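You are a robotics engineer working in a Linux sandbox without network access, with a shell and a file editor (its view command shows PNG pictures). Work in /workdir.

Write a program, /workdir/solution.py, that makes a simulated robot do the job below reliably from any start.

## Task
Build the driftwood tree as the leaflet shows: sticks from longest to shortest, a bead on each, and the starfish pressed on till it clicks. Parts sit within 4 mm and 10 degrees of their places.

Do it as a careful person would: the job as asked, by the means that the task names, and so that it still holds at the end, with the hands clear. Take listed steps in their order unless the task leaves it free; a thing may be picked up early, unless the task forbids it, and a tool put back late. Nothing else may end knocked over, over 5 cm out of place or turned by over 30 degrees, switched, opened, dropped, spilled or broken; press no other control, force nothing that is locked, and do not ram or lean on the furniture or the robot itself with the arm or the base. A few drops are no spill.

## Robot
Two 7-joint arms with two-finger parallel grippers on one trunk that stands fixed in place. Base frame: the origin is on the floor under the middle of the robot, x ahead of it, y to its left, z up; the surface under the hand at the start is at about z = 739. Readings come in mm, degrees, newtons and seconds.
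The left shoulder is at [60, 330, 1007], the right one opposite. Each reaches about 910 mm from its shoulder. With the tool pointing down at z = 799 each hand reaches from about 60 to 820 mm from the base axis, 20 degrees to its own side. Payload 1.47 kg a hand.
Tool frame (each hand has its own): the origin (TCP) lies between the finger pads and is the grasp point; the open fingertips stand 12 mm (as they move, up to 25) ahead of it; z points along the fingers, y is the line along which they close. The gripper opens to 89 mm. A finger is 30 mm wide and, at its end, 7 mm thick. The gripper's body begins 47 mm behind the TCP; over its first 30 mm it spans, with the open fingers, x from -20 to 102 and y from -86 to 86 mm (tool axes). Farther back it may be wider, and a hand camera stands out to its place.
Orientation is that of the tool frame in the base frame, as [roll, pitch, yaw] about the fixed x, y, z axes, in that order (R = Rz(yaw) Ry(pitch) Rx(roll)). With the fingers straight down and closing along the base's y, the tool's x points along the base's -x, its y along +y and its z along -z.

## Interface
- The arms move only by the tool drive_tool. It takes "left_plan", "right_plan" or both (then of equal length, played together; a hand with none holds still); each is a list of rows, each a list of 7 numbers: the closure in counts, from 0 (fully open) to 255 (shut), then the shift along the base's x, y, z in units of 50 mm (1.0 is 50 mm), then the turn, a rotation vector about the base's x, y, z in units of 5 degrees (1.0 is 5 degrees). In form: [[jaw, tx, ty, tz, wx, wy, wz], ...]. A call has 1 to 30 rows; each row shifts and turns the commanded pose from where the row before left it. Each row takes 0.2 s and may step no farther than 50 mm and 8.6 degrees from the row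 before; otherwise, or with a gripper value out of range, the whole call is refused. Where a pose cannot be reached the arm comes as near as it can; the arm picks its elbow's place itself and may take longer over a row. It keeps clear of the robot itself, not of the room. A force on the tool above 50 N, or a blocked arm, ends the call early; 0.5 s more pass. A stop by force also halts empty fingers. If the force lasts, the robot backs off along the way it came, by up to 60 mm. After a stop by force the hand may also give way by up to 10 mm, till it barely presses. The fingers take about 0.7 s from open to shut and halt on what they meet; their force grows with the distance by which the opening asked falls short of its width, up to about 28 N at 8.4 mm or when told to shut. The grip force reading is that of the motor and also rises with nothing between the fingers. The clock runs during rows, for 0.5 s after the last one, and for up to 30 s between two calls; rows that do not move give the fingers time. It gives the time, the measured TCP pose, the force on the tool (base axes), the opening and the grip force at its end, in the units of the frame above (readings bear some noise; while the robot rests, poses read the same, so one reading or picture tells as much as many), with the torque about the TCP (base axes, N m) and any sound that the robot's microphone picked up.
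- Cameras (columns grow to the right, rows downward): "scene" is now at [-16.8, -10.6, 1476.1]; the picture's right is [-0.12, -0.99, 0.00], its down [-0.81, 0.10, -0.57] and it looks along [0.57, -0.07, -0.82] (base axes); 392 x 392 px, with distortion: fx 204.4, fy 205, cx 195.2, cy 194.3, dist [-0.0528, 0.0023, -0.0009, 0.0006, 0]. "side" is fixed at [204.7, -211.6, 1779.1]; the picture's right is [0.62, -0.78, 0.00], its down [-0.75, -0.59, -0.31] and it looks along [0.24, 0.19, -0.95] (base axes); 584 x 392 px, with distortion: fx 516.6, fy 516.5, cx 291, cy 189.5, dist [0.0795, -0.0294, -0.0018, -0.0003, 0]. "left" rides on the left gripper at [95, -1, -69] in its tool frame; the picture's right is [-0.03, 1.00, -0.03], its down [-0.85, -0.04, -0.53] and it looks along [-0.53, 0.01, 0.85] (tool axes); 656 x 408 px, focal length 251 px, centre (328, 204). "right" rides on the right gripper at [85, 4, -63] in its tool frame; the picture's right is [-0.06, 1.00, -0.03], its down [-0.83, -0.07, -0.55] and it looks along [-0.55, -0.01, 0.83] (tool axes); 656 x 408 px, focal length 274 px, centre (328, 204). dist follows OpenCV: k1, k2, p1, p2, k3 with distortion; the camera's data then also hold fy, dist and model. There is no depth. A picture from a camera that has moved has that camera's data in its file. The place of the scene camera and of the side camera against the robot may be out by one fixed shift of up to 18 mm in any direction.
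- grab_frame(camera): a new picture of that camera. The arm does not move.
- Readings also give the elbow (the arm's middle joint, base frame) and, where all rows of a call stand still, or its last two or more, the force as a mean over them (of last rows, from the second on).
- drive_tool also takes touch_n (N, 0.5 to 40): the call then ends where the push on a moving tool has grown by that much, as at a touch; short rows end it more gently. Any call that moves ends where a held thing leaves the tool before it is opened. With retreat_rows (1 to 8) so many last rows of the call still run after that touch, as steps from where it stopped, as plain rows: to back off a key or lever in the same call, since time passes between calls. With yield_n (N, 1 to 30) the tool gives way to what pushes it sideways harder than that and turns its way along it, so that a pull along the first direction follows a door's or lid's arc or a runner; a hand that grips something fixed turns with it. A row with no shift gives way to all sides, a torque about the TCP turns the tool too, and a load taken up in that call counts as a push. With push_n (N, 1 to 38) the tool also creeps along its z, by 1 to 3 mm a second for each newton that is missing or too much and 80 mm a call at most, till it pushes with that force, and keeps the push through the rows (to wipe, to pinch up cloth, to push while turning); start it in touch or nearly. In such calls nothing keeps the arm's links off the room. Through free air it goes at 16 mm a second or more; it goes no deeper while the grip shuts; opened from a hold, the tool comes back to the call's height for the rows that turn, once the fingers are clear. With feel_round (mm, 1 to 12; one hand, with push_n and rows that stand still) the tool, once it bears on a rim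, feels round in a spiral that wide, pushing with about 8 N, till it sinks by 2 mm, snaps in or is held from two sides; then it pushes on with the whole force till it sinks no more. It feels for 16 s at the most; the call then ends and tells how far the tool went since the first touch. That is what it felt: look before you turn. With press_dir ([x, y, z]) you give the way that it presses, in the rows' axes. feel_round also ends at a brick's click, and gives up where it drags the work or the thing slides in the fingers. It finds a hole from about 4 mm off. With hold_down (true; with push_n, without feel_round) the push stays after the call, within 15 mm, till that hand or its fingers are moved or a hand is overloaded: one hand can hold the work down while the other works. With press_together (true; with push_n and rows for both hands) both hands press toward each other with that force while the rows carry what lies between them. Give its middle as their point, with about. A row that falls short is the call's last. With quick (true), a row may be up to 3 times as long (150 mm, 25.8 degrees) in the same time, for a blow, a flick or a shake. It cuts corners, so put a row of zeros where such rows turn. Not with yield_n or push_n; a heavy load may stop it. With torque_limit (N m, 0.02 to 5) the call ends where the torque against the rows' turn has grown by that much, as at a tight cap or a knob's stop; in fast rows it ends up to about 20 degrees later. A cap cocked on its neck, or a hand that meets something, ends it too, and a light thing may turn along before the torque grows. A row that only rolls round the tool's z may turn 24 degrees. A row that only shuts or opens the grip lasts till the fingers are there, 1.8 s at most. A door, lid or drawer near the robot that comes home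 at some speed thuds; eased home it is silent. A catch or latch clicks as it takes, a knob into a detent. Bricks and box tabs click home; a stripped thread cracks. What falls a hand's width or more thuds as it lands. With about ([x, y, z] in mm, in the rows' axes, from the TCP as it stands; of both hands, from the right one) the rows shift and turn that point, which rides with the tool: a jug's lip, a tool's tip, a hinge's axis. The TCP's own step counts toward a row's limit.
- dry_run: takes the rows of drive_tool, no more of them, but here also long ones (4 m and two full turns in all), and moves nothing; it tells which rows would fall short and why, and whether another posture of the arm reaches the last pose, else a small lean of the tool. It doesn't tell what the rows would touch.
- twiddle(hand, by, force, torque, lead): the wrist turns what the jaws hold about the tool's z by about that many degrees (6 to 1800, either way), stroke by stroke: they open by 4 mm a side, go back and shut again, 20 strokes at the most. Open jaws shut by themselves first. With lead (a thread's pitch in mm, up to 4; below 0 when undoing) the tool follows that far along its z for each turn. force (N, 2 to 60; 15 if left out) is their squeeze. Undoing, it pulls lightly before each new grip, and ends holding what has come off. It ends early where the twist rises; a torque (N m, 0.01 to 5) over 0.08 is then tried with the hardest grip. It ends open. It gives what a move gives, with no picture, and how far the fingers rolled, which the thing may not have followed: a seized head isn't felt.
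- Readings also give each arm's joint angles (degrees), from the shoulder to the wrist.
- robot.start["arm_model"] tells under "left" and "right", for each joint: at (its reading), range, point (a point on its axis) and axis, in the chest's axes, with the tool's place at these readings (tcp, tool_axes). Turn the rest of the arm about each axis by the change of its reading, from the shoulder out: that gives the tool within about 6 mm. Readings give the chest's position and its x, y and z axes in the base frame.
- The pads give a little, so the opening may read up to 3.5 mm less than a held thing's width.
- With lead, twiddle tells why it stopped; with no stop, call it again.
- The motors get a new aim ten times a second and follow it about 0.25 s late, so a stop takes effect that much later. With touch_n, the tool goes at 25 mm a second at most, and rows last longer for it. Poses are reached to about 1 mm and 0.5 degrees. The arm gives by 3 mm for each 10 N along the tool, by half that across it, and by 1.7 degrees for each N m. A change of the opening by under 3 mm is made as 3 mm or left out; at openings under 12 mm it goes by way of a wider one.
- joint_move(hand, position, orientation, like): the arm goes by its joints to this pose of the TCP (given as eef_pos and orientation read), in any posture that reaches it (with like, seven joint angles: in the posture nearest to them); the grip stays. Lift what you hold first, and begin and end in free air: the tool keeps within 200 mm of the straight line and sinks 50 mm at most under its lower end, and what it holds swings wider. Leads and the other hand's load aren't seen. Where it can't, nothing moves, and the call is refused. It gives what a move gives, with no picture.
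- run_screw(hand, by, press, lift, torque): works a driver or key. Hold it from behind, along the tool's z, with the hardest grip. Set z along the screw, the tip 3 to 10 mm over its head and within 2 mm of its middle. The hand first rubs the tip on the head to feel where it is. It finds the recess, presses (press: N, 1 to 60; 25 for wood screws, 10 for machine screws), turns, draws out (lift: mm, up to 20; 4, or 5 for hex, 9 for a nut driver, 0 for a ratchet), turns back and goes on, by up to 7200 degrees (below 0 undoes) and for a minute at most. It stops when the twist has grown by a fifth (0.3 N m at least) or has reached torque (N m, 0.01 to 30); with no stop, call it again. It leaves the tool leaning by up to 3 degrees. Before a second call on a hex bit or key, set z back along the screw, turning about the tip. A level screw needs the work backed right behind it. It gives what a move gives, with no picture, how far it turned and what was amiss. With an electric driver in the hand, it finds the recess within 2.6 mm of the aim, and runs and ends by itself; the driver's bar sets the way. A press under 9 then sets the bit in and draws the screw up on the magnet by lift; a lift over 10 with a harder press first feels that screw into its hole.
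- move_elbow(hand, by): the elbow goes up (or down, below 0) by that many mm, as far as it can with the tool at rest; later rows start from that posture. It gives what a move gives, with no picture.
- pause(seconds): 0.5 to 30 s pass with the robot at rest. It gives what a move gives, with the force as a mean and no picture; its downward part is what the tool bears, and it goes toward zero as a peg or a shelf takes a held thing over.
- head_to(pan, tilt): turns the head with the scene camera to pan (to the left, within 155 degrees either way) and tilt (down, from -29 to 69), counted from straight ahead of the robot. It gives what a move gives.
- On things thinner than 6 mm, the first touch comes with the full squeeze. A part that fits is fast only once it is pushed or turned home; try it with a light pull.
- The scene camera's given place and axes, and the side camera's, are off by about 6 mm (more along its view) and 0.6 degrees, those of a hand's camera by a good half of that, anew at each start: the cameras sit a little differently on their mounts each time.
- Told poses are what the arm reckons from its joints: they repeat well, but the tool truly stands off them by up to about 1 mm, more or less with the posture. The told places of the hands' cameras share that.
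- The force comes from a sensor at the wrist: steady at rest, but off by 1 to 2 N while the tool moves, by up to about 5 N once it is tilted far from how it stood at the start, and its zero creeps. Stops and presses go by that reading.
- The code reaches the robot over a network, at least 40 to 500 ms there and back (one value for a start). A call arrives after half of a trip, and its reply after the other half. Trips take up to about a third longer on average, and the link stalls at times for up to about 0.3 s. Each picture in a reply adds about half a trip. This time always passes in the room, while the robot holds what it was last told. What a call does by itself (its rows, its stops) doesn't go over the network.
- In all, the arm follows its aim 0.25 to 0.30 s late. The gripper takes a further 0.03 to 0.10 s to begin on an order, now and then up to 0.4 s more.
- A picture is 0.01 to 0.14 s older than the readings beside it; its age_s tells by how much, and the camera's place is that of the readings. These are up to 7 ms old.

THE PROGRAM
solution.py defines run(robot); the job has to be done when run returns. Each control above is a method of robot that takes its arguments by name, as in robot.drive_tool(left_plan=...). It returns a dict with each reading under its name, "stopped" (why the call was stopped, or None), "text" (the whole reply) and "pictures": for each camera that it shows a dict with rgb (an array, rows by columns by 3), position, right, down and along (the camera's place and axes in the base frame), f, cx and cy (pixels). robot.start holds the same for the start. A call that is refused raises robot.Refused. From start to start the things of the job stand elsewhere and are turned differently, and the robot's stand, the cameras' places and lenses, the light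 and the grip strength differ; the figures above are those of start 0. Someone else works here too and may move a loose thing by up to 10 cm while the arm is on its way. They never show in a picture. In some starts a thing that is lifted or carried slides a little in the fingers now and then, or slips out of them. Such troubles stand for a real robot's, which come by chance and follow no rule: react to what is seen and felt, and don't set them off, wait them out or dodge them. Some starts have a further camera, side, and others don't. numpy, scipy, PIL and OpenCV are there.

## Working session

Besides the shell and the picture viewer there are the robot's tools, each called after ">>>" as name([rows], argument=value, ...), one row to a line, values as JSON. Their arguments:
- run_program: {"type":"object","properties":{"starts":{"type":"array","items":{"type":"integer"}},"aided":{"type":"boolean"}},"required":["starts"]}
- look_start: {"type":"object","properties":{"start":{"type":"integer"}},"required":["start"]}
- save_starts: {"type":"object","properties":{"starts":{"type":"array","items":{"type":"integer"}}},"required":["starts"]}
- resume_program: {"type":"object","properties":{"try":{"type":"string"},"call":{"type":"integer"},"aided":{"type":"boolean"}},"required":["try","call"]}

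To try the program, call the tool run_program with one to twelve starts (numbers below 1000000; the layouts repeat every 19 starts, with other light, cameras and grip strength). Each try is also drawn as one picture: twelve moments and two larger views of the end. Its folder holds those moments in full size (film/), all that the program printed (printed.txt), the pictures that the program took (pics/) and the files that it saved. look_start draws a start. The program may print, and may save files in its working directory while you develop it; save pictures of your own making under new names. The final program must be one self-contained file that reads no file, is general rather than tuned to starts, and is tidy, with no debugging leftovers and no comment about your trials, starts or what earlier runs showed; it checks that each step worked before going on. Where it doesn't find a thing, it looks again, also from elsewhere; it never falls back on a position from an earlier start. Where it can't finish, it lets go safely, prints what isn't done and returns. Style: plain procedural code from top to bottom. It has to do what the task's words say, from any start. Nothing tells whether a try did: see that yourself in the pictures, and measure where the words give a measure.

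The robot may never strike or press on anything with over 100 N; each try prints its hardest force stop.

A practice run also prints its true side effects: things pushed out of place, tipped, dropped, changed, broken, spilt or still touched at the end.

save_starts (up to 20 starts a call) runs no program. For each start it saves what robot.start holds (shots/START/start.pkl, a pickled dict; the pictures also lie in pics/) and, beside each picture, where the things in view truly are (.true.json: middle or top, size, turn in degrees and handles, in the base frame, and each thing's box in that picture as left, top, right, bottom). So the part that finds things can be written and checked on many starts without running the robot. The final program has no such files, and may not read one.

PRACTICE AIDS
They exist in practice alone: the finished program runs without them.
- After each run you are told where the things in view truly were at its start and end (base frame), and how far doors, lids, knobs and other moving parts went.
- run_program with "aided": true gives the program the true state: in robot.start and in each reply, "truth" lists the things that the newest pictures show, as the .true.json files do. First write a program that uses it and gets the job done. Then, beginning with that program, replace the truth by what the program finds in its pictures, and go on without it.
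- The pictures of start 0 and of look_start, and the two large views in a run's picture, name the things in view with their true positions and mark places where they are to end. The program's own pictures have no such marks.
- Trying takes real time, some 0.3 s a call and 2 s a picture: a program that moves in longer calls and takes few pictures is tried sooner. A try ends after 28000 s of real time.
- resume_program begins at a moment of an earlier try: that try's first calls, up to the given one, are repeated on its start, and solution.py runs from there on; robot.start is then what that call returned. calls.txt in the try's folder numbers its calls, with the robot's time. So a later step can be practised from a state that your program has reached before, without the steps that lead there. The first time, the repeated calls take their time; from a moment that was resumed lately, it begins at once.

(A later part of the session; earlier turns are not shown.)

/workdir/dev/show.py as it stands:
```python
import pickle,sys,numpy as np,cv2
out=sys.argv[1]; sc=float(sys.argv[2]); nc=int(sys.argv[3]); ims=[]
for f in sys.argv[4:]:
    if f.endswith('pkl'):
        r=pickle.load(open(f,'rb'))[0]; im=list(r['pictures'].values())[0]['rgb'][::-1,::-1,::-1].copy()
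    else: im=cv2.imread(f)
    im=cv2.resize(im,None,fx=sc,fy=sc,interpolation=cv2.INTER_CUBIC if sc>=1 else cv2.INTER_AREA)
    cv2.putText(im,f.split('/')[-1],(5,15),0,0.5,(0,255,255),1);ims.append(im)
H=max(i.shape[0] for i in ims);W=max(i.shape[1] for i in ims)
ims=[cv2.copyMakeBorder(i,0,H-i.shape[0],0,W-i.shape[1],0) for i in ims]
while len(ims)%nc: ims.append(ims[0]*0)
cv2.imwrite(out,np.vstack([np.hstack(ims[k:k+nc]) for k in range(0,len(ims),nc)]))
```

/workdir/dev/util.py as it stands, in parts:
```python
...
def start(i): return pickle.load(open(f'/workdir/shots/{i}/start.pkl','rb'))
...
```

```bash
cd /workdir; cut -c1-330 runs/006_start0/log.txt | sed 's/  */ /g'
```

```text
jm right [ 482.7 -78.2 1071.4] err [ 0.1 0.3 -0.1] [-0.3 0.3 -0.1] F [0.1, 0.2, -0.2] [-0.01, 0.01, 0.0] w 88.8 0.0 [ 64. -5. -26. 107. -16. 70. -118.] 1.9 
[-4.32470972e+01 -5.45685244e-15 3.22467591e+01]
jm left [576.1 211.4 969.6] err [-0.1 -0. -0.2] [-0.1 0.2 -0.1] F [0.5, -0.3, 0.1] [0.05, 0.07, 0.03] w 88.8 0.1 [ 36. 4. -23. 116. -1. 49. -170.] 3.6 
mv left [576.1 211.4 809.6] err [0.3 0.2 0.8] [-0.1 -0.2 -0.1] F [0.0, -0.4, 0.1] [0.07, -0.01, 0.02] w 43.2 0.0 [ 31. 19. -18. 126. 8. 24. -176.] 5.3 
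mv left [576.4 211.4 809.6] err [-0.4 -0.2 -0.3] [-0.1 -0.2 -0.1] F [-0.1, -0.2, -0.3] [0.02, -0.01, 0.01] w 43.2 0.1 [ 28. 19. -15. 126. 6. 24. -175.] 7.2 
mv left [576.7 211.4 809.6] err [-0.7 0.2 -0.2] [-0.1 -0.2 -0.1] F [0.1, -0.2, -0.1] [0.04, 0.01, 0.01] w 43.2 0.0 [ 28. 19. -15. 126. 6. 24. -175.] 8.3 
mv left [577. 211.4 809.6] err [ 0.3 -0.2 -0.1] [-0. -0.2 -0.1] F [0.1, -0.3, -0.1] [0.04, 0.03, 0.01] w 43.2 0.1 [ 25. 19. -12. 126. 4. 24. -173.] 9.5 
mv left [577.3 211.4 809.6] err [-0.3 0.6 -0.4] [-0. -0.2 -0.1] F [0.3, 0.2, 0.0] [-0.02, 0.05, 0.0] w 43.2 0.2 [ 23. 19. -9. 126. 2. 24. -172.] 10.6 
mv left [577.6 211.4 809.6] err [-0.7 0.1 -0.2] [-0.1 -0.2 -0.1] F [0.0, -0.4, -0.1] [0.07, 0.01, 0.0] w 43.2 0.1 [ 23. 19. -9. 126. 2. 24. -172.] 11.7 
mv left [577.9 211.4 809.6] err [ 0.2 -0. -0.3] [-0.1 -0.2 -0.1] F [0.3, -0.3, -0.1] [0.07, 0.05, 0.01] w 43.2 0.1 [ 23. 19. -9. 126. 2. 24. -172.] 12.8 
mv left [578.2 211.4 809.6] err [-0.1 -0. -0.3] [-0.1 -0.2 -0.1] F [0.1, -0.3, -0.1] [0.06, 0.03, 0.01] w 43.2 0.1 [ 23. 19. -9. 126. 2. 24. -172.] 13.9 
mv left [578.5 211.4 809.6] err [-0.4 -0. -0.3] [-0.1 -0.2 -0.1] F [0.1, -0.3, -0.2] [0.06, 0.02, 0.0] w 43.2 0.1 [ 23. 19. -9. 126. 2. 24. -172.] 15.1 
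mv left [578.2 211.4 809.6] err [-0.1 -0. -0.3] [-0.1 -0.2 -0.1] F [0.2, -0.3, -0.1] [0.06, 0.03, 0.01] w 43.2 0.0 [ 23. 19. -9. 126. 2. 24. -172.] 16.3 
mv left [577.9 211.4 809.6] err [ 0.2 -0. -0.3] [-0.1 -0.2 -0.1] F [-0.1, -0.4, -0.1] [0.07, -0.01, 0.02] w 43.2 0.1 [ 23. 19. -9. 126. 2. 24. -172.] 17.4 
mv left [577.6 211.4 809.6] err [ 0.5 -0. -0.3] [-0.1 -0.2 -0.1] F [0.1, -0.4, -0.1] [0.06, 0.02, 0.0] w 43.2 0.1 [ 23. 19. -9. 126. 2. 24. -172.] 18.5 
mv left [577.3 211.4 809.6] err [-0.1 -0. -0.4] [-0.1 -0.2 -0.1] F [0.0, -0.4, -0.2] [0.07, 0.0, 0.01] w 43.2 0.0 [ 23. 19. -9. 126. 2. 24. -172.] 19.6 
mv left [577. 211.4 809.6] err [ 0.2 -0. -0.4] [-0.1 -0.2 -0.1] F [-0.1, -0.5, -0.2] [0.08, -0.01, 0.02] w 43.2 0.0 [ 23. 19. -9. 126. 2. 24. -172.] 20.8 
mv left [576.7 211.4 809.6] err [ 0.5 -0. -0.4] [-0.1 -0.2 -0.1] F [-0.1, -0.4, -0.4] [0.07, -0.03, 0.01] w 43.2 0.1 [ 23. 19. -9. 126. 2. 24. -172.] 22.0 
mv left [576.4 211.4 809.6] err [-0.3 0.1 -0.3] [-0.1 -0.2 -0.1] F [0.1, -0.4, -0.2] [0.07, 0.02, 0.01] w 43.2 0.1 [ 23. 18. -9. 126. 2. 23. -172.] 23.1 
mv left [576.1 211.4 809.6] err [-0. 0.1 -0.3] [-0.1 -0.2 -0.1] F [0.0, -0.3, -0.2] [0.06, 0.0, 0.01] w 43.2 0.1 [ 23. 18. -9. 126. 2. 23. -172.] 24.3 
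mv left [576.1 211.4 809.6] err [-0. 0.1 -0.3] [-0.1 -0.2 -0.1] F [0.2, -0.4, -0.3] [0.1, -0.29, -0.2] [0.08, 0.03, 0.01] w 43.2 0.1 [ 23. 18. -9. 126. 2. 23. -172.] 26.0 
mv left [576.1 211.4 809.6] err [-0. 0.1 -0.3] [-0.1 -0.2 -0.1] F [0.1, -0.2, -0.2] [0.12, -0.28, -0.23] [0.05, 0.01, 0.0] w 43.2 0.0 [ 23. 18. -9. 126. 2. 23. -172.] 27.7 
mv left [576.1 211.4 809.6] err [-0. 0.1 -0.3] [-0.1 -0.2 -0.1] F [0.1, -0.3, -0.2] [0.14, -0.29, -0.24] [0.06, 0.01, 0.01] w 43.2 0.0 [ 23. 18. -9. 126. 2. 23. -172.] 29.4 
mv left [576.1 211.4 774.6] err [ 0.5 -0. 0.4] [-0. -0.2 -0.1] F [0.3, -0.3, -0.2] [0.03, 0.03, 0.02] w 43.2 0.1 [ 18. 23. -4. 126. -1. 18. -169.] 30.5 
mv left [576.1 211.4 763.6] err [-0. -0.2 2. ] [-0.1 -0.2 -0.1] F [-0.1, -0.4, -0.1] [0.05, -0.02, 0.01] w 43.2 0.2 [ 12. 24. 1. 126. -8. 17. -164.] 33.6 stopped in row 11 (left hand): the force on the tool changed by as much as was asked; the commanded pose now lies on the row's line, as far along as the tool got 
mv left [576.1 211.2 765.6] err [ 0. -0.1 0. ] [0. 0. 0.] F [0.2, -0.3, -0.2] [0.14, -0.24, -0.18] [0.05, 0.01, 0.01] w 43.2 0.0 [ 12. 24. 1. 126. -8. 17. -164.] 35.3 
mv left [576.1 211.4 769.6] err [ 0.1 0.7 -0.1] [-0.1 0.3 -0.1] F [0.1, -0.2, -0.1] [-0.05, -0.11, -0.05] [0.03, 0.01, 0.01] w 43.2 0.1 [ 11. 24. 2. 126. -7. 19. -165.] 36.9 
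mv left [576.1 211.4 769.6] err [ 0.1 0.7 -0.1] [ 0. 0.3 -0.1] F [0.1, 0.0, 0.1] [0.06, -0.11, -0.02] [0.01, 0.01, 0.0] w 22.8 27.9 [ 11. 24. 2. 126. -7. 19. -165.] 39.1 
mv left [576.1 211.4 799.6] err [ 0.2 0.1 -0.7] [ 0. 0.3 -0.1] F [0.0, 0.1, -0.3] [-0.16, -0.05, -0.08] [-0.01, 0.0, 0.01] w 22.8 27.4 [ 10. 20. 3. 126. -7. 23. -165.] 41.4 
mv left [ 576.1 211.4 1059.6] err [-0.4 0.4 -0.6] [ 0. 0.4 -0.1] F [0.2, -0.2, -0.3] [0.03, 0.02, 0.01] w 22.8 27.5 [ 8. 0. 6. 105. -2. 64. -170.] 44.4 
```

```bash
cd /workdir; cat > dev/lib2.py <<'E'
import numpy as np, cv2, pickle, time
from scipy.spatial.transform import Rotation as Rot
S={};CMD={};ANG={'left':(-180,0),'right':(180,0)}
LOG=open('log.txt','w')
def log(*a): print(*a,file=LOG,flush=True)
def note(r):
    S['r']=r; return r
def pose(h):
    r=S['r']; return np.array(r[h+'_eef_pos'],float), Rot.from_euler('xyz',r[h+'_orientation'],degrees=True).as_matrix()
def att(hd,t): return Rot.from_euler('ZY',[hd,-t],degrees=True).as_matrix()@np.diag([1.,-1,-1])
def rep(tag,h,p,R):
    r=S['r'];p1,R1=pose(h)
    log(tag,h[0],np.round(p,1),'err',np.round(p1-p,1),np.round(Rot.from_matrix(R1@R.T).as_rotvec(degrees=True),1),'F',r[h+'_contact_force'],'w',r[h+'_gripper_width'],np.round(r[h+'_joint angles']).astype(int),r['time_s'],(r['stopped'] or '')[:90],{k:v for k,v in r.items() if not k.startswith(('left_','right_','chest','head','truth','pict','text','time','stopped')) and 'joints allow' not in k} or '')
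def move(robot,h,p,a=None,jaw=None,step=40,still=0,**kw):
    if jaw is not None: S[h]=jaw
    jaw=S.get(h,0)
    p0,R0=CMD.get(h) or pose(h)
    a0=np.array(ANG[h],float); a=a0 if a is None else np.array(a,float)
    p=np.array(p,float); d=p-p0
    n=int(max(1,np.ceil(np.linalg.norm(d)/step),np.ceil(np.linalg.norm(a-a0)/7.5)))
    rows=[]
    for k in range(n):
        R=att(*(a0+(a-a0)*(k+1)/n)); rows.append([jaw,*(d/n/50),*(Rot.from_matrix(R@R0.T).as_rotvec(degrees=True)/5)]);R0=R
    rows+=[[jaw,0,0,0,0,0,0]]*still
    rows=[[float(x) for x in r] for r in rows]
    CMD[h]=(p,R);ANG[h]=a
    while rows:
        r=note(robot.drive_tool(**{h+'_plan':rows[:30]},**kw)); rows=rows[30:]
        if r['stopped']: CMD[h]=(np.array([p[0],p[1],pose(h)[0][2]]),R);break
    rep('mv',h,p,R)
    return r
def snap(robot,c,name):
    r=robot.grab_frame(camera=c)
    pickle.dump((r,S['r']),open(name+'.pkl','wb'))
    log(name,[(t['name'][:12],t['centre'],t['yaw'],t['tilt']) for t in r.get('truth',[]) if t['centre'][2]>765])
    return r
Z=np.array([0,0,1.])
def hz(hd): return np.array([np.cos(np.radians(hd)),np.sin(np.radians(hd)),0])
E
cat dev/lib2.py > solution.py; cat >> solution.py <<'E'
def thread(robot,H,name,h,hd,t,d,hd2,half,floor,off=(0,0,0),jaw=150):
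    h=np.array(h,float)
    R=att(hd,t); corner=np.array([-14,0,25.]); g=h-hz(hd)*d; g[2]=739+1.5; g=g-R@corner; hole=R.T@(h-g)
    move(robot,H,[g[0],g[1],1060],(hd,t),jaw=jaw);snap(robot,H,name+'0')
    move(robot,H,g+Z*30);snap(robot,H,name+'1')
    move(robot,H,g+Z*4)
    move(robot,H,g-Z*6,step=1,touch_n=3)
    g[2]=pose(H)[0][2]+1.2; hole=R.T@(h-g)
    move(robot,H,g,still=1)
    move(robot,H,g,jaw=255);snap(robot,H,name+'2')
    move(robot,H,g+Z*310)
    R=att(hd2,t); tt=np.array([559,-106,986+half])-R@hole+off
    move(robot,H,tt+Z*60,(hd2,t))
    move(robot,H,tt+Z*12-hz(hd2+50)*70);snap(robot,H,name+'3')
    move(robot,H,tt+Z*12)
    move(robot,H,tt+Z*3,still=2);snap(robot,H,name+'4')
    for k in range(3):
        r=move(robot,H,tt+Z*(-2-5*k),step=1,touch_n=3,still=2)
        if r['stopped']: break
    snap(robot,H,name+'5')
    if r['stopped']: return False
    for z in np.linspace(20,986-floor-6,4):
        r=move(robot,H,tt-Z*z,step=5,touch_n=4,still=2)
        if r['stopped']: break
    r=move(robot,H,tt-Z*(z+16),step=1.5,touch_n=3,still=2)
    snap(robot,H,name+'6')
    p=CMD[H][0]
    move(robot,H,p,jaw=jaw,still=3)
    move(robot,H,p-hz(hd2)*30+Z*30)
    move(robot,H,tt+Z*60-hz(hd2)*30);snap(robot,H,name+'7')
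    move(robot,H,[380,300 if H=='left' else -330,1080],(0,32))
    return True
def run(robot):
    note(robot.start)
    L='left';Rr='right'
    move(robot,L,[380,300,1080],(0,32));snap(robot,L,'l0')
    move(robot,Rr,[380,-330,1080],(0,32));snap(robot,Rr,'r0')
    if not thread(robot,L,'s',[625,208,747],-4,34,62,-113,8,770,jaw=130): return
    if not thread(robot,Rr,'b',[455,-89,744.5],20,56,0,20,5.5,786): return
E
```

```text
(no output)
```

>>> run_program(starts=[0], aided=true)

```text
start 0: the program ran to its end; ended at 120 s after 64 calls; force stops 0; side effects: none; picture: runs/007_start0/film.png
truly, at the start (base frame, mm): stone tree base middle [559.0, -106.0, 862.0], turned -113.0 degrees; driftwood stick middle [625.0, 208.0, 747.0], turned -4.0 degrees; sea glass bead middle [446.0, -260.0, 745.0], turned -138.0 degrees; driftwood stick middle [437.0, 72.0, 747.0], turned -103.0 degrees; sea glass bead middle [578.0, -377.0, 745.0], turned -44.0 degrees; driftwood stick middle [528.0, 74.0, 747.0], turned -124.0 degrees; sea glass bead middle [377.0, -373.0, 745.0], turned -166.0 degrees; driftwood stick middle [622.0, -266.0, 747.0], turned -116.0 degrees; sea glass bead middle [455.0, -89.0, 745.0], turned 159.0 degrees; driftwood stick middle [364.0, 75.0, 747.0], turned -90.0 degrees; sea glass bead middle [665.0, -50.0, 745.0], turned -161.0 degrees; driftwood stick middle [470.0, -198.0, 747.0], turned 171.0 degrees; sea glass bead middle [656.0, -87.0, 745.0], turned 90.0 degrees; driftwood stick middle [660.0, 120.0, 747.0], turned 4.0 degrees; sea glass bead middle [671.0, -361.0, 745.0], turned 53.0 degrees; starfish topper middle [452.0, -313.0, 788.0], turned 10.0 degrees
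truly, at the end (base frame, mm): stone tree base middle [559.0, -105.0, 862.0], turned -113.0 degrees; driftwood stick middle [559.0, -106.0, 785.0], turned -119.0 degrees; sea glass bead middle [446.0, -260.0, 745.0], turned -138.0 degrees; driftwood stick middle [437.0, 72.0, 747.0], turned -103.0 degrees; sea glass bead middle [578.0, -377.0, 745.0], turned -44.0 degrees; driftwood stick middle [528.0, 74.0, 747.0], turned -124.0 degrees; sea glass bead middle [377.0, -373.0, 745.0], turned -166.0 degrees; driftwood stick middle [622.0, -266.0, 747.0], turned -116.0 degrees; sea glass bead middle [558.0, -106.0, 799.0], turned 158.0 degrees; driftwood stick middle [364.0, 75.0, 747.0], turned -90.0 degrees; sea glass bead middle [665.0, -50.0, 745.0], turned -161.0 degrees; driftwood stick middle [470.0, -198.0, 747.0], turned 171.0 degrees; sea glass bead middle [656.0, -87.0, 745.0], turned 90.0 degrees; driftwood stick middle [660.0, 120.0, 747.0], turned 4.0 degrees; sea glass bead middle [671.0, -361.0, 745.0], turned 53.0 degrees; starfish topper middle [452.0, -313.0, 788.0], turned 10.0 degrees
```

```bash
cd /workdir; R=runs/007_start0; cut -c1-230 $R/log.txt | sed 's/  */ /g; s/(left hand).*//; s/(right hand).*//' | tail -n +8; python3 dev/show.py view/a.png 1 3 $R/s[13467].pkl $R/b[1346].pkl
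```

```text
s1 [('stone tree b', [559.0, -106.0, 862.0], -113.0, 0), ('starfish top', [452.0, -313.0, 788.0], 10.0, 0)]
mv l [560.8 212.5 773.1] err [ 1.5 -0.5 0.4] [-0.1 -0.2 0. ] F [0.2, -0.2, -0.3] w 43.9 [ -20 26 28 128 -119 12 114] 20.1 
mv l [560.8 212.5 763.1] err [ 0.5 -0.6 3.8] [-0. -0.1 0. ] F [0.1, -0.3, -0.1] w 43.9 [ -20 27 28 128 -120 13 115] 22.8 stopped in row 9 
mv l [560.8 212.5 768.1] err [ 0.8 -0.5 -0.4] [-0. -0.1 0. ] F [0.1, -0.2, -0.3] w 43.9 [ -20 26 28 128 -120 13 115] 24.1 
mv l [560.8 212.5 768.1] err [ 0.8 -0.6 -0.2] [-0. -0.1 0. ] F [-0.1, -0.2, 0.5] w 22.0 [ -20 26 28 128 -120 13 115] 25.7 
s2 [('stone tree b', [559.0, -106.0, 862.0], -113.0, 0), ('starfish top', [452.0, -313.0, 788.0], 10.0, 0)]
mv l [ 560.8 212.5 1078.1] err [ 0. -0.8 -0.8] [-0.1 0. 0. ] F [0.5, -0.4, -0.4] w 22.0 [-12 -18 25 129 3 34 8] 28.9 
mv l [ 584.2 -46.7 1075.1] err [ 1.4 -0.1 0.7] [ 0.1 -0.1 0.2] F [0.4, 0.1, 0.0] w 22.0 [ 12 36 20 59 22 84 -86] 32.8 
mv l [ 552.4 15.6 1027.1] err [ 0.8 -0.2 -0.3] [ 0.1 -0. 0.1] F [-0.1, 0.0, -0.3] w 22.0 [ 4 22 20 86 28 75 -98] 34.3 
s3 [('stone tree b', [559.0, -106.0, 862.0], -113.0, 0), ('driftwood st', [529.0, -43.0, 1005.0], -114.0, 0), ('starfish top', [452.0, -313.0, 788.0], 10.0, 0)]
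mv l [ 584.2 -46.7 1027.1] err [ 1.1 -1.3 0. ] [ 0.1 -0. 0.2] F [0.0, 0.1, 0.1] w 22.0 [ 11 34 21 68 23 77 -90] 36.5 
mv l [ 584.2 -46.7 1018.1] err [ 1. -0.8 -0.3] [ 0.1 -0. 0.2] F [-0.1, -0.1, -0.3] w 22.0 [ 10 34 21 70 23 76 -90] 38.1 
s4 [('stone tree b', [559.0, -106.0, 862.0], -113.0, 0), ('driftwood st', [561.0, -106.0, 996.0], -114.0, 0), ('starfish top', [452.0, -313.0, 788.0], 10.0, 0)]
mv l [ 584.2 -46.7 1013.1] err [ 0.8 -0.6 0.6] [-0.1 0.1 0. ] F [-0.4, 0.2, 1.6] w 22.0 [ 10 34 21 70 23 75 -91] 41.2 
mv l [ 584.2 -46.7 1008.1] err [ 0.9 -0.7 -0.8] [0.1 0. 0. ] F [-1.3, 0.4, -0.1] w 22.0 [ 10 35 21 71 23 74 -91] 43.5 
mv l [ 584.2 -46.7 1003.1] err [ 1.2 -0.6 -0.4] [ 0. 0.1 -0.1] F [-1.6, 0.1, 0.4] w 22.0 [ 10 35 21 72 23 74 -92] 45.8 
s5 [('stone tree b', [559.0, -106.0, 862.0], -113.0, 0), ('driftwood st', [560.0, -106.0, 983.0], -115.0, 2), ('starfish top', [452.0, -313.0, 788.0], 10.0, 0)]
mv l [584.2 -46.7 995.1] err [ 0.5 -0.8 -0.4] [ 0.1 0. -0.1] F [-1.5, -0.1, -0.7] w 22.0 [ 10 35 21 73 23 73 -92] 48.2 
mv l [584.2 -46.7 931.8] err [ 0.9 -1. 20.5] [ 0.1 0. -0.1] F [-1.5, -0.2, 0.0] w 22.4 [ 12 36 19 78 25 68 -95] 51.2 stopped in row 11 
mv l [584.2 -46.7 915.8] err [ 0.9 -0.9 34.9] [ 0.2 -0. 0. ] F [-1.4, 0.2, -1.0] w 22.0 [ 12 36 19 78 25 68 -95] 52.8 stopped in row 3 
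s6 [('stone tree b', [559.0, -105.0, 862.0], -113.0, 0), ('driftwood st', [559.0, -106.0, 933.0], -116.0, 4), ('starfish top', [452.0, -313.0, 788.0], 10.0, 0)]
mv l [584.2 -46.7 950.7] err [ 1.2 -1.2 0.7] [ 0.2 -0. -0.1] F [-0.1, 0.0, -0.1] w 43.9 [ 12 36 19 78 25 68 -95] 55.5 
mv l [595.9 -19.1 980.7] err [ 1.2 -0.7 0.9] [ 0.2 -0. -0.1] F [-0.2, -0.2, 0.1] w 43.9 [ 9 35 19 74 24 73 -96] 57.1 
mv l [ 595.9 -19.1 1075.1] err [ 1.1 -0.8 1.5] [ 0.2 -0.1 0. ] F [-0.2, -0.3, 0.7] w 43.9 [ 10 36 20 58 22 87 -88] 58.8 
s7 [('stone tree b', [559.0, -105.0, 862.0], -113.0, 0), ('driftwood st', [559.0, -106.0, 785.0], -119.0, 0), ('starfish top', [452.0, -313.0, 788.0], 10.0, 0)]
mv l [ 380. 300. 1080.] err [ 0.9 -1.3 0.6] [-0.3 -0. 0. ] F [-0.1, -0.5, 0.2] w 43.9 [-22 -62 20 153 26 57 -15] 63.4 
mv r [ 442.9 -93.4 1060. ] err [-0.4 0.7 0.6] [-0.2 0. -0.1] F [0.2, 0.8, 0.4] w 36.8 [ 10 -36 23 159 -8 0 23] 65.7 
b0 [('stone tree b', [559.0, -105.0, 862.0], -113.0, 0), ('driftwood st', [559.0, -106.0, 785.0], -119.0, 0), ('starfish top', [452.0, -313.0, 788.0], 10.0, 0)]
mv r [442.9 -93.4 796.1] err [ 0.1 -0.1 0.1] [ 0. -0.2 0.1] F [0.1, 0.4, 0.3] w 36.8 [-88 -49 130 160 3 -60 45] 68.8 
b1 [('stone tree b', [559.0, -105.0, 862.0], -113.0, 0), ('driftwood st', [559.0, -106.0, 785.0], -119.0, 0), ('starfish top', [452.0, -313.0, 788.0], 10.0, 0)]
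mv r [442.9 -93.4 770.1] err [-0.5 -0.5 0.6] [-0. -0.2 0.1] F [0.6, 0.3, 0.5] w 36.8 [-90 -55 134 158 6 -64 48] 70.6 
mv r [442.9 -93.4 760.1] err [-0.2 -0.4 4.5] [ 0. -0.2 0.1] F [0.6, 0.6, 1.0] w 36.8 [-91 -57 135 157 6 -64 49] 73.3 stopped in row 9 
mv r [442.9 -93.4 765.8] err [-0.3 -0.1 -0.3] [-0. -0.2 0.1] F [0.5, 0.5, 0.6] w 36.8 [-91 -56 134 157 6 -64 49] 74.7 
mv r [442.9 -93.4 765.8] err [-0.2 -0.1 -0.3] [-0. -0.2 0.1] F [0.3, 0.3, 0.4] w 21.2 [-91 -56 134 157 6 -64 49] 76.2 
b2 [('stone tree b', [559.0, -105.0, 862.0], -113.0, 0), ('driftwood st', [559.0, -106.0, 785.0], -119.0, 0), ('starfish top', [452.0, -313.0, 788.0], 10.0, 0)]
mv r [ 442.9 -93.4 1075.8] err [-0.6 -0.6 0.6] [ 0.1 0.1 -0.1] F [0.1, 0.4, 0.3] w 21.2 [ 12 -38 21 158 -4 3 20] 79.5 
mv r [ 546.9 -110.4 1072.8] err [0.3 0. 0.2] [ 0.1 -0.1 -0. ] F [0.1, 0.4, 0.9] w 21.2 [ 7 -16 16 144 -8 -5 13] 81.1 
mv r [ 522.9 -176.2 1024.8] err [-0.2 -0. 0.3] [ 0.1 -0.1 -0. ] F [0.4, 0.0, 0.3] w 21.2 [ 22 -19 -6 157 -11 -14 6] 82.8 
b3 [('stone tree b', [559.0, -105.0, 862.0], -113.0, 0), ('driftwood st', [559.0, -106.0, 785.0], -119.0, 0), ('sea glass be', [534.0, -172.0, 1004.0], 158.0, 0), ('starfish top', [452.0, -313.0, 788.0], 10.0, 0)]
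mv r [ 546.9 -110.4 1024.8] err [-0.1 0.5 0.5] [ 0.2 0.1 -0.1] F [0.4, 0.1, -0.1] w 21.2 [ -5 -11 31 148 4 -14 4] 84.7 
mv r [ 546.9 -110.4 1015.8] err [-0.4 -0.4 0.5] [ 0.1 0. -0. ] F [0.3, 0.6, 0.3] w 21.2 [ -7 -10 33 149 5 -16 3] 86.2 
b4 [('stone tree b', [559.0, -105.0, 862.0], -113.0, 0), ('driftwood st', [559.0, -106.0, 785.0], -119.0, 0), ('sea glass be', [558.0, -106.0, 995.0], 158.0, 0), ('starfish top', [452.0, -313.0, 788.0], 10.0, 0)]
mv r [ 546.9 -110.4 1010.8] err [-0.4 -0.5 0.4] [ 0.1 0. -0. ] F [0.3, 0.5, 0.5] w 21.2 [ -9 -10 35 149 6 -17 2] 89.2 
mv r [ 546.9 -110.4 1005.8] err [-0.3 -0.2 0.5] [ 0.1 0. -0. ] F [0.5, 0.4, 0.4] w 21.2 [-10 -9 37 149 7 -18 1] 91.6 
mv r [ 546.9 -110.4 1000.8] err [ 0.2 -0.4 0.2] [ 0.1 0. -0. ] F [0.3, 0.2, 0.3] w 21.2 [-12 -8 39 149 9 -19 0] 94.0 
b5 [('stone tree b', [559.0, -105.0, 862.0], -113.0, 0), ('driftwood st', [559.0, -106.0, 785.0], -119.0, 0), ('sea glass be', [559.0, -106.0, 980.0], 158.0, 0), ('starfish top', [452.0, -313.0, 788.0], 10.0, 0)]
mv r [ 546.9 -110.4 992.8] err [0.1 0. 0.9] [ 0.1 0. -0. ] F [0.4, 0.5, 0.2] w 21.2 [-14 -6 42 150 12 -21 -3] 96.3 
mv r [ 546.9 -110.4 934.8] err [-0.2 0.3 0.5] [ 0.1 0. -0. ] F [0.3, 0.4, 0.5] w 21.2 [-13 8 46 150 25 -34 -19] 100.1 
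mv r [ 546.9 -110.4 876.8] err [-0.2 0.1 0.8] [ 0.1 0. -0. ] F [0.3, 0.6, 0.4] w 21.2 [-10 24 44 148 25 -48 -25] 103.9 
mv r [ 546.9 -110.4 818.8] err [-0.4 0. 1.5] [ 0.1 -0.1 -0. ] F [0.4, 0.5, 0.8] w 21.2 [ -6 38 38 145 20 -58 -27] 107.7 
mv r [ 546.9 -110.4 802.8] err [-0.5 0. 17.5] [ 0.1 -0.1 -0. ] F [0.2, 0.4, 0.8] w 21.2 [ -6 38 38 145 20 -58 -27] 109.2 stopped in row 3 
b6 [('stone tree b', [559.0, -105.0, 862.0], -113.0, 0), ('driftwood st', [559.0, -106.0, 785.0], -119.0, 0), ('sea glass be', [558.0, -106.0, 799.0], 158.0, 0), ('starfish top', [452.0, -313.0, 788.0], 10.0, 0)]
mv r [ 546.9 -110.4 820.3] err [-0.5 0. 0. ] [ 0.1 -0.1 -0. ] F [0.3, 0.3, 0.3] w 37.2 [ -6 38 38 145 20 -58 -27] 111.7 
mv r [ 518.7 -120.7 850.3] err [-0.5 -0. 0.6] [ 0.1 -0.1 -0. ] F [0.5, 0.5, 0.4] w 37.2 [ -9 28 42 153 22 -56 -23] 113.0 
mv r [ 518.7 -120.7 1072.8] err [-0.1 0.7 -0.7] [ 0.1 0. -0. ] F [0.4, 0.3, 0.3] w 37.2 [ 11 -22 11 150 -12 -4 16] 116.0 
b7 [('stone tree b', [559.0, -105.0, 862.0], -113.0, 0), ('driftwood st', [559.0, -106.0, 785.0], -119.0, 0), ('sea glass be', [558.0, -106.0, 799.0], 158.0, 0), ('starfish top', [452.0, -313.0, 788.0], 10.0, 0)]
mv r [ 380. -330. 1080.] err [1.1 0.5 0.2] [-0.1 -0.1 0. ] F [0.1, 0.5, 0.6] w 37.2 [ 10 -59 -7 154 -10 53 8] 119.8 
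```

View /workdir/view/a.png

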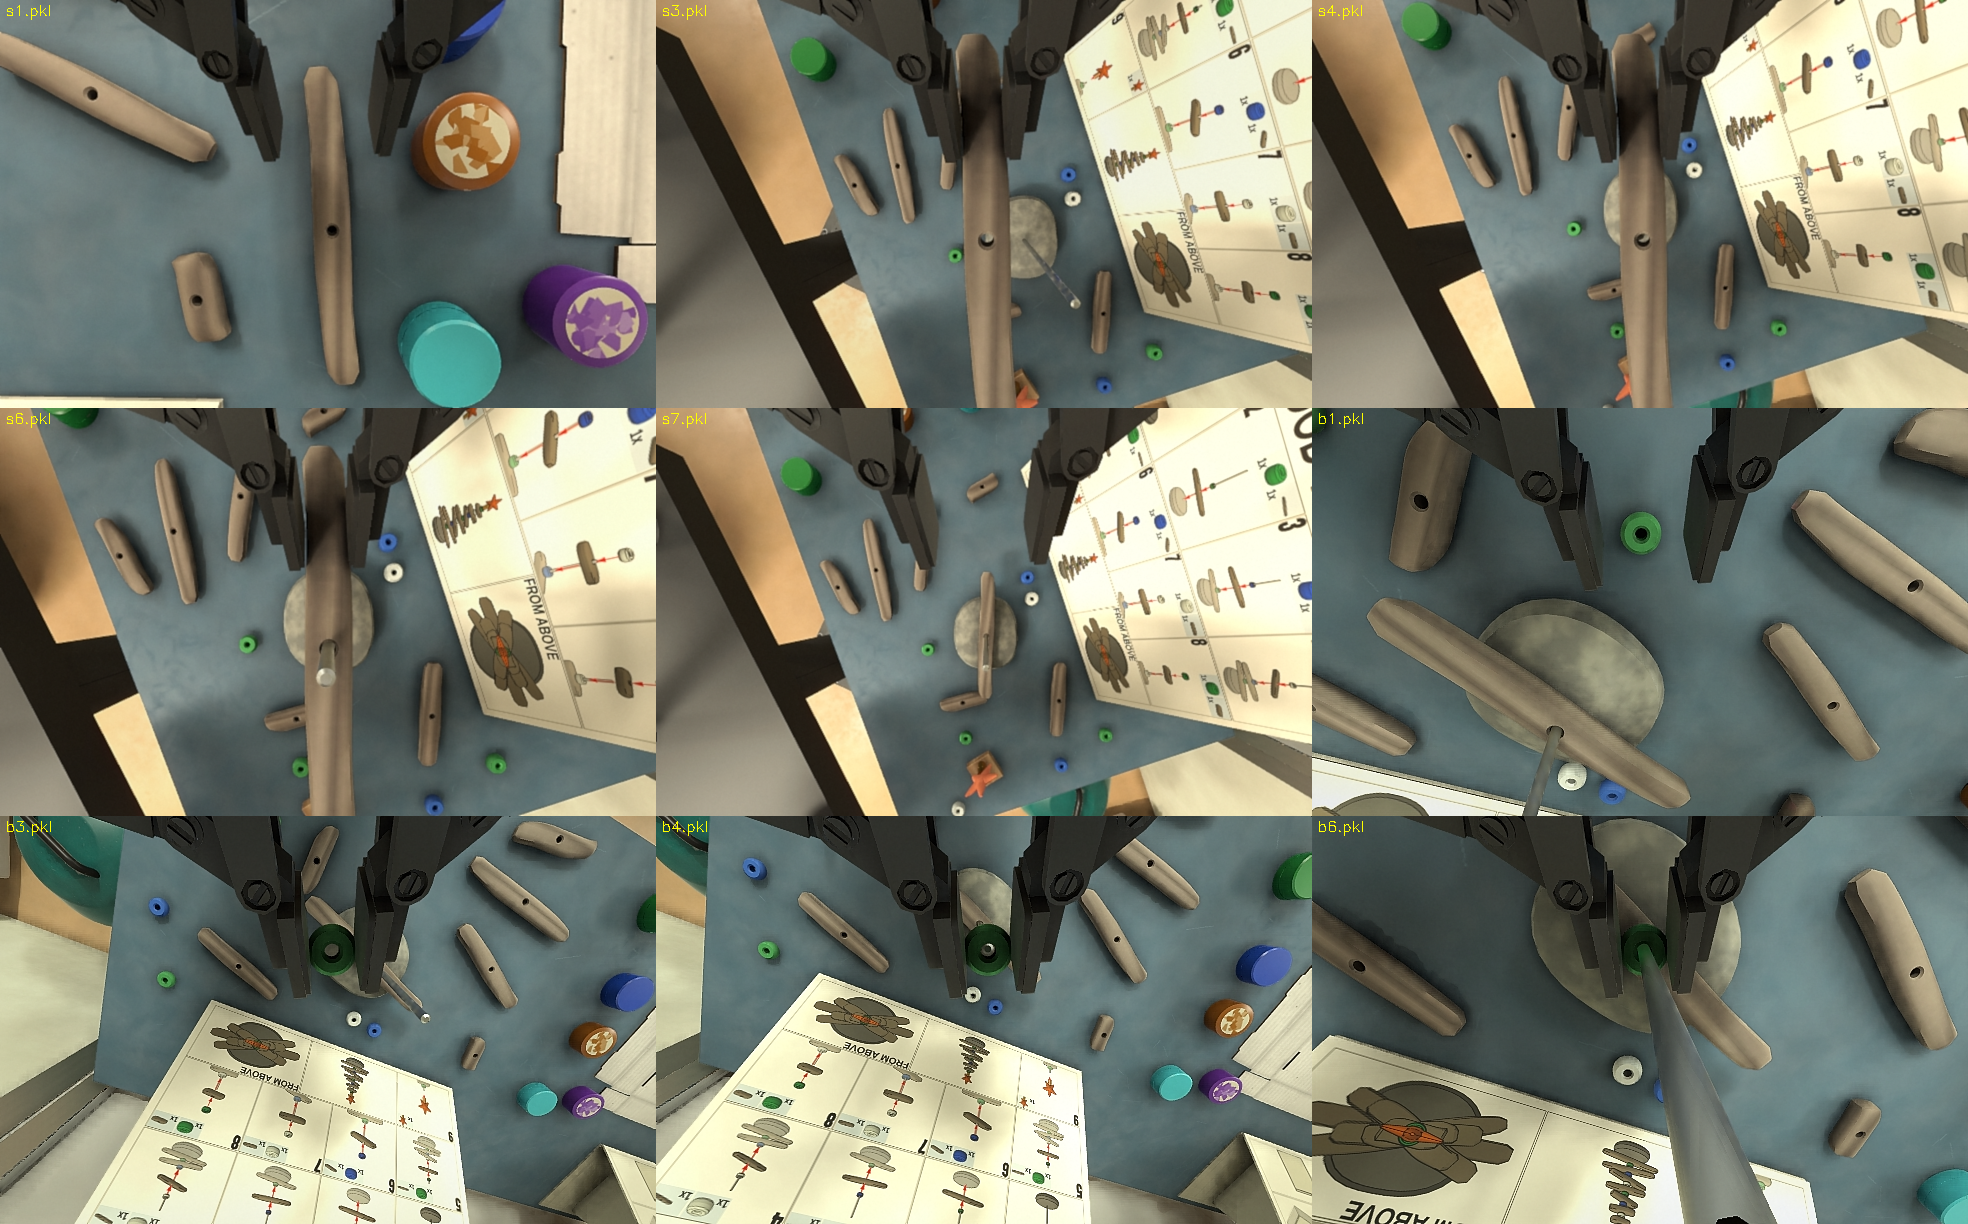

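```bash
cd /workdir; cat > dev/t3.py <<'E'
from util import *
from scipy.spatial.transform import Rotation as Rot
A=[]
for i in list(range(21))+[38,57]:
    d=start(i)
    for h in ('left','right'):
        R=Rot.from_euler('xyz',d[h+'_orientation'],degrees=True).as_matrix();p=d['pictures'][h]
        A.append([*(R.T@(p['position']-d[h+'_eef_pos'])),*(R.T@p['along']),p['f']])
A=np.array(A);np.set_printoptions(precision=2,suppress=True);print(A.min(0),A.max(0),A.mean(0),A.std(0),sep='\n')
E
(cd dev; python3 t3.py); cat dev/lib2.py > solution.py; cat >> solution.py <<'E'
def run(robot):
    note(robot.start)
    L='left';H='right'
    move(robot,L,[380,300,1080],(0,32))
    move(robot,H,[400,-330,1000],(100,32))
    s=np.array([452,-313,752.])
    for n,(hd,t,dist,hh) in enumerate([(100,90,60,40),(10,90,65,40)]):
        move(robot,H,s-hz(hd)*dist+Z*200,(hd,t))
        move(robot,H,s-hz(hd)*dist+Z*(hh+25));snap(robot,H,'m%d'%n)
        move(robot,H,s-hz(hd)*dist+Z*200)
    move(robot,H,s+Z*200,(-80,-40))
    move(robot,H,s+hz(-80)*10+Z*65);snap(robot,H,'m2')
    move(robot,H,s+Z*200)
    hd,t=10,45;R=att(hd,t);g=s+Z*6-R@[-14,0,25.]+hz(hd)*2;hole=R.T@(s-g)
    move(robot,H,g+Z*150,(hd,t),jaw=150);snap(robot,H,'t0')
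    move(robot,H,g+Z*40);snap(robot,H,'t1')
    move(robot,H,g,step=10,still=2);snap(robot,H,'t2')
    move(robot,H,g,jaw=255);snap(robot,H,'t3')
    move(robot,H,g+Z*300)
    hd=67;R=att(hd,t);tt=np.array([559,-106,986.])-R@hole
    move(robot,L,[500,-30,1040],(130,-45))
    move(robot,H,tt+Z*50,(hd,t))
    move(robot,H,tt+Z*4,still=2);snap(robot,H,'t4');snap(robot,L,'o4')
    r=move(robot,H,tt-Z*16,step=1,touch_n=3,still=2);snap(robot,L,'o5')
    for f in (8,16,24,32,38):
        r=note(robot.drive_tool(right_plan=[[255,0,0,0,0,0,0]]*8,push_n=f,press_dir=[0,0,-1]));rep('push',H,tt,R);log(r['text'][:300] if f==8 else '',[l for l in r['text'].split('\n') if not l.startswith(('left','right_','chest','head','time'))])
    snap(robot,L,'o6');snap(robot,H,'t6')
    CMD[H]=None
    move(robot,H,pose(H)[0],still=2)
    move(robot,H,pose(H)[0]+Z*4,step=.5,touch_n=2,still=2)
    move(robot,H,pose(H)[0],jaw=140,still=2)
    move(robot,H,tt-hz(hd)*60+Z*50);snap(robot,L,'o7')
E
```

```text
[ 84.    -7.22 -69.9   -0.59  -0.07   0.81 241.1 ]
[ 97.2    5.6  -60.25  -0.45   0.07   0.89 304.1 ]
[ 90.54  -1.03 -65.24  -0.53  -0.01   0.85 272.37]
[ 3.18  3.37  2.25  0.04  0.04  0.02 19.96]
```

>>> run_program(starts=[0], aided=true)

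```text
start 0: the program crashed; ended at 80 s after 38 calls; force stops 0; side effects: tree base is still touched; picture: runs/008_start0/film.png
truly, at the start (base frame, mm): stone tree base middle [559.0, -106.0, 862.0], turned -113.0 degrees; driftwood stick middle [625.0, 208.0, 747.0], turned -4.0 degrees; sea glass bead middle [446.0, -260.0, 745.0], turned -138.0 degrees; driftwood stick middle [437.0, 72.0, 747.0], turned -103.0 degrees; sea glass bead middle [578.0, -377.0, 745.0], turned -44.0 degrees; driftwood stick middle [528.0, 74.0, 747.0], turned -124.0 degrees; sea glass bead middle [377.0, -373.0, 745.0], turned -166.0 degrees; driftwood stick middle [622.0, -266.0, 747.0], turned -116.0 degrees; sea glass bead middle [455.0, -89.0, 745.0], turned 159.0 degrees; driftwood stick middle [364.0, 75.0, 747.0], turned -90.0 degrees; sea glass bead middle [665.0, -50.0, 745.0], turned -161.0 degrees; driftwood stick middle [470.0, -198.0, 747.0], turned 171.0 degrees; sea glass bead middle [656.0, -87.0, 745.0], turned 90.0 degrees; driftwood stick middle [660.0, 120.0, 747.0], turned 4.0 degrees; sea glass bead middle [671.0, -361.0, 745.0], turned 53.0 degrees; starfish topper middle [452.0, -313.0, 788.0], turned 10.0 degrees
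truly, at the end (base frame, mm): stone tree base middle [559.0, -105.0, 862.0], turned -112.0 degrees; driftwood stick middle [625.0, 208.0, 747.0], turned -4.0 degrees; sea glass bead middle [446.0, -260.0, 745.0], turned -138.0 degrees; driftwood stick middle [437.0, 72.0, 747.0], turned -103.0 degrees; sea glass bead middle [578.0, -377.0, 745.0], turned -44.0 degrees; driftwood stick middle [528.0, 74.0, 747.0], turned -124.0 degrees; sea glass bead middle [377.0, -373.0, 745.0], turned -166.0 degrees; driftwood stick middle [622.0, -266.0, 747.0], turned -116.0 degrees; sea glass bead middle [455.0, -89.0, 745.0], turned 159.0 degrees; driftwood stick middle [364.0, 75.0, 747.0], turned -90.0 degrees; sea glass bead middle [665.0, -50.0, 745.0], turned -161.0 degrees; driftwood stick middle [470.0, -198.0, 747.0], turned 171.0 degrees; sea glass bead middle [656.0, -87.0, 745.0], turned 90.0 degrees; driftwood stick middle [660.0, 120.0, 747.0], turned 4.0 degrees; sea glass bead middle [671.0, -361.0, 745.0], turned 53.0 degrees; starfish topper middle [452.0, -313.0, 788.0], turned 10.0 degrees
Traceback (most recent call last):
  File "solution.py", line 67, in run
    move(robot,H,pose(H)[0],still=2)
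    ~~~~^^^^^^^^^^^^^^^^^^^^^^^^^^^^
  File "solution.py", line 28, in move
    r=note(robot.drive_tool(**{h+'_plan':rows[:30]},**kw)); rows=rows[30:]
           ~~~~~~~~~~~~~~~~^^^^^^^^^^^^^^^^^^^^^^^^^^^^^^
Refused: row 1 steps farther than a row can; nothing moved
```

```bash
cd /workdir; R=runs/008_start0; cut -c1-330 $R/log.txt | sed 's/  */ /g; s/(.stone tree b., .559.0, -106.0, 862.0., -113.0, 0)//' | tail -n +14; python3 dev/show.py view/a.png 1 3 $R/m[012].pkl $R/t[134].pkl $R/o[456].pkl
```

```text
mv r [ 452. -313. 952.] err [15.8 -9.6 72.7] [ 2.4 -14.1 -12.1] F [0.4, -0.4, -0.1] w 88.8 [ 36 -26 -49 134 27 61 63] 33.6 
mv r [ 446.3 -314. 935.6] err [15.9 -9.4 71.5] [12.9 2.4 13.2] F [0.1, 0.2, -0.4] w 36.8 [ 43 -56 -56 159 -25 23 -10] 37.9 
t0 [, ('starfish top', [452.0, -313.0, 788.0], 10.0, 0)]
mv r [ 446.3 -314. 825.6] err [ 16.7 -11.3 71.4] [13.2 2.4 13.3] F [0.5, 0.1, 0.2] w 36.8 [ 55 -44 -80 166 -28 0 -21] 40.1 
t1 [, ('starfish top', [452.0, -313.0, 788.0], 10.0, 0)]
mv r [ 446.3 -314. 785.6] err [ 16. -10.8 71.7] [13.2 2.4 13.2] F [0.3, 0.0, 0.1] w 36.8 [ 66 -41 -94 166 -27 -9 -26] 42.9 
t2 [, ('starfish top', [452.0, -313.0, 788.0], 10.0, 0)]
mv r [ 446.3 -314. 785.6] err [ 15.9 -10.8 71.7] [13.2 2.4 13.2] F [0.2, -0.1, 0.0] w 0.0 [ 66 -41 -94 166 -27 -9 -26] 45.1 
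t3 [, ('starfish top', [452.0, -313.0, 788.0], 10.0, 0)]
mv r [ 446.3 -314. 1085.6] err [ 16.1 -10.6 72.4] [13.2 2.4 13.3] F [0.5, 0.2, 0.4] w 0.0 [ 46 -58 -40 139 -18 46 -3] 48.4 
mv l [ 500. -30. 1040.] err [1.4 0.6 0.2] [0. 0.3 0.1] F [0.2, 0.0, -0.1] w 88.8 [-30 -14 67 127 58 22 124] 53.6 
mv r [ 556.7 -111.3 1069.6] err [ 16.1 -10.2 71.9] [ 5.2 12.3 13.2] F [-0.1, -0.6, -0.1] w 0.0 [120 -51 -81 93 -10 68 -43] 56.4 
mv r [ 556.7 -111.3 1023.6] err [ 16.1 -10.6 71.4] [ 5.4 12.3 13.2] F [0.2, -0.8, 0.1] w 0.0 [118 -53 -83 100 -11 63 -45] 58.2 
t4 [, ('starfish top', [452.0, -313.0, 788.0], 10.0, 0)]
o4 [, ('starfish top', [452.0, -313.0, 788.0], 10.0, 0)]
mv r [ 556.7 -111.3 1003.6] err [ 16.5 -10.5 71.4] [ 5.4 12.3 13.2] F [0.2, -0.6, 0.2] w 0.0 [118 -54 -84 102 -12 60 -46] 64.7 
o5 [, ('starfish top', [452.0, -313.0, 788.0], 10.0, 0)]
push r [ 556.7 -111.3 1019.6] err [ 16.1 -10.7 29.6] [ 5.4 12.3 13.2] F [0.2, -0.6, 0.2] w 0.0 [118 -55 -86 105 -13 58 -47] 68.0 
time_s: 68.0
left_eef_pos: [500.7, -30.1, 1040.3]
left_orientation: [-179.9, 44.9, 130.0]
left_contact_force: [0.0, -0.2, -0.1]
left_mean force: [-0.03, -0.13, -0.08]
left_moment: [0.03, -0.01, 0.02]
left_gripper_width: 88.8
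left_grip_force: 0.0
left_joint angles: [-29.6, -14.2, 66.7, 127.3, 58.4, 2 ["right joints allow a turn about the tool's z of: [250.0, -160.0]"]
push r [ 556.7 -111.3 1019.6] err [ 16.5 -10.9 -18.4] [ 5.4 12.3 13.2] F [0.3, -0.7, 0.4] w 0.0 [118 -58 -90 110 -15 53 -49] 70.5 
 ["right joints allow a turn about the tool's z of: [260.0, -150.0]"]
push r [ 556.7 -111.3 1019.6] err [ 16.3 -10.8 -63.6] [ 5.4 12.3 13.1] F [2.3, -1.7, 1.2] w 0.0 [119 -60 -94 113 -17 48 -51] 73.2 
 ["right joints allow a turn about the tool's z of: [260.0, -150.0]"]
push r [ 556.7 -111.3 1019.6] err [ 16.6 -11.1 -112.2] [ 5.4 12.4 13.2] F [3.0, -1.6, 1.8] w 0.0 [120 -62 -99 115 -19 44 -54] 75.7 
 ["right joints allow a turn about the tool's z of: [270.0, -150.0]"]
push r [ 556.7 -111.3 1019.6] err [ 16.8 -11.7 -160. ] [ 5.4 12.3 13.1] F [2.8, -2.5, 1.8] w 0.0 [ 122 -65 -104 116 -22 40 -56] 78.3 
 ["right joints allow a turn about the tool's z of: [280.0, -140.0]"]
o6 [('stone tree b', [559.0, -105.0, 862.0], -112.0, 0), ('starfish top', [452.0, -313.0, 788.0], 10.0, 0)]
t6 [('stone tree b', [559.0, -105.0, 862.0], -112.0, 0), ('starfish top', [452.0, -313.0, 788.0], 10.0, 0)]
```

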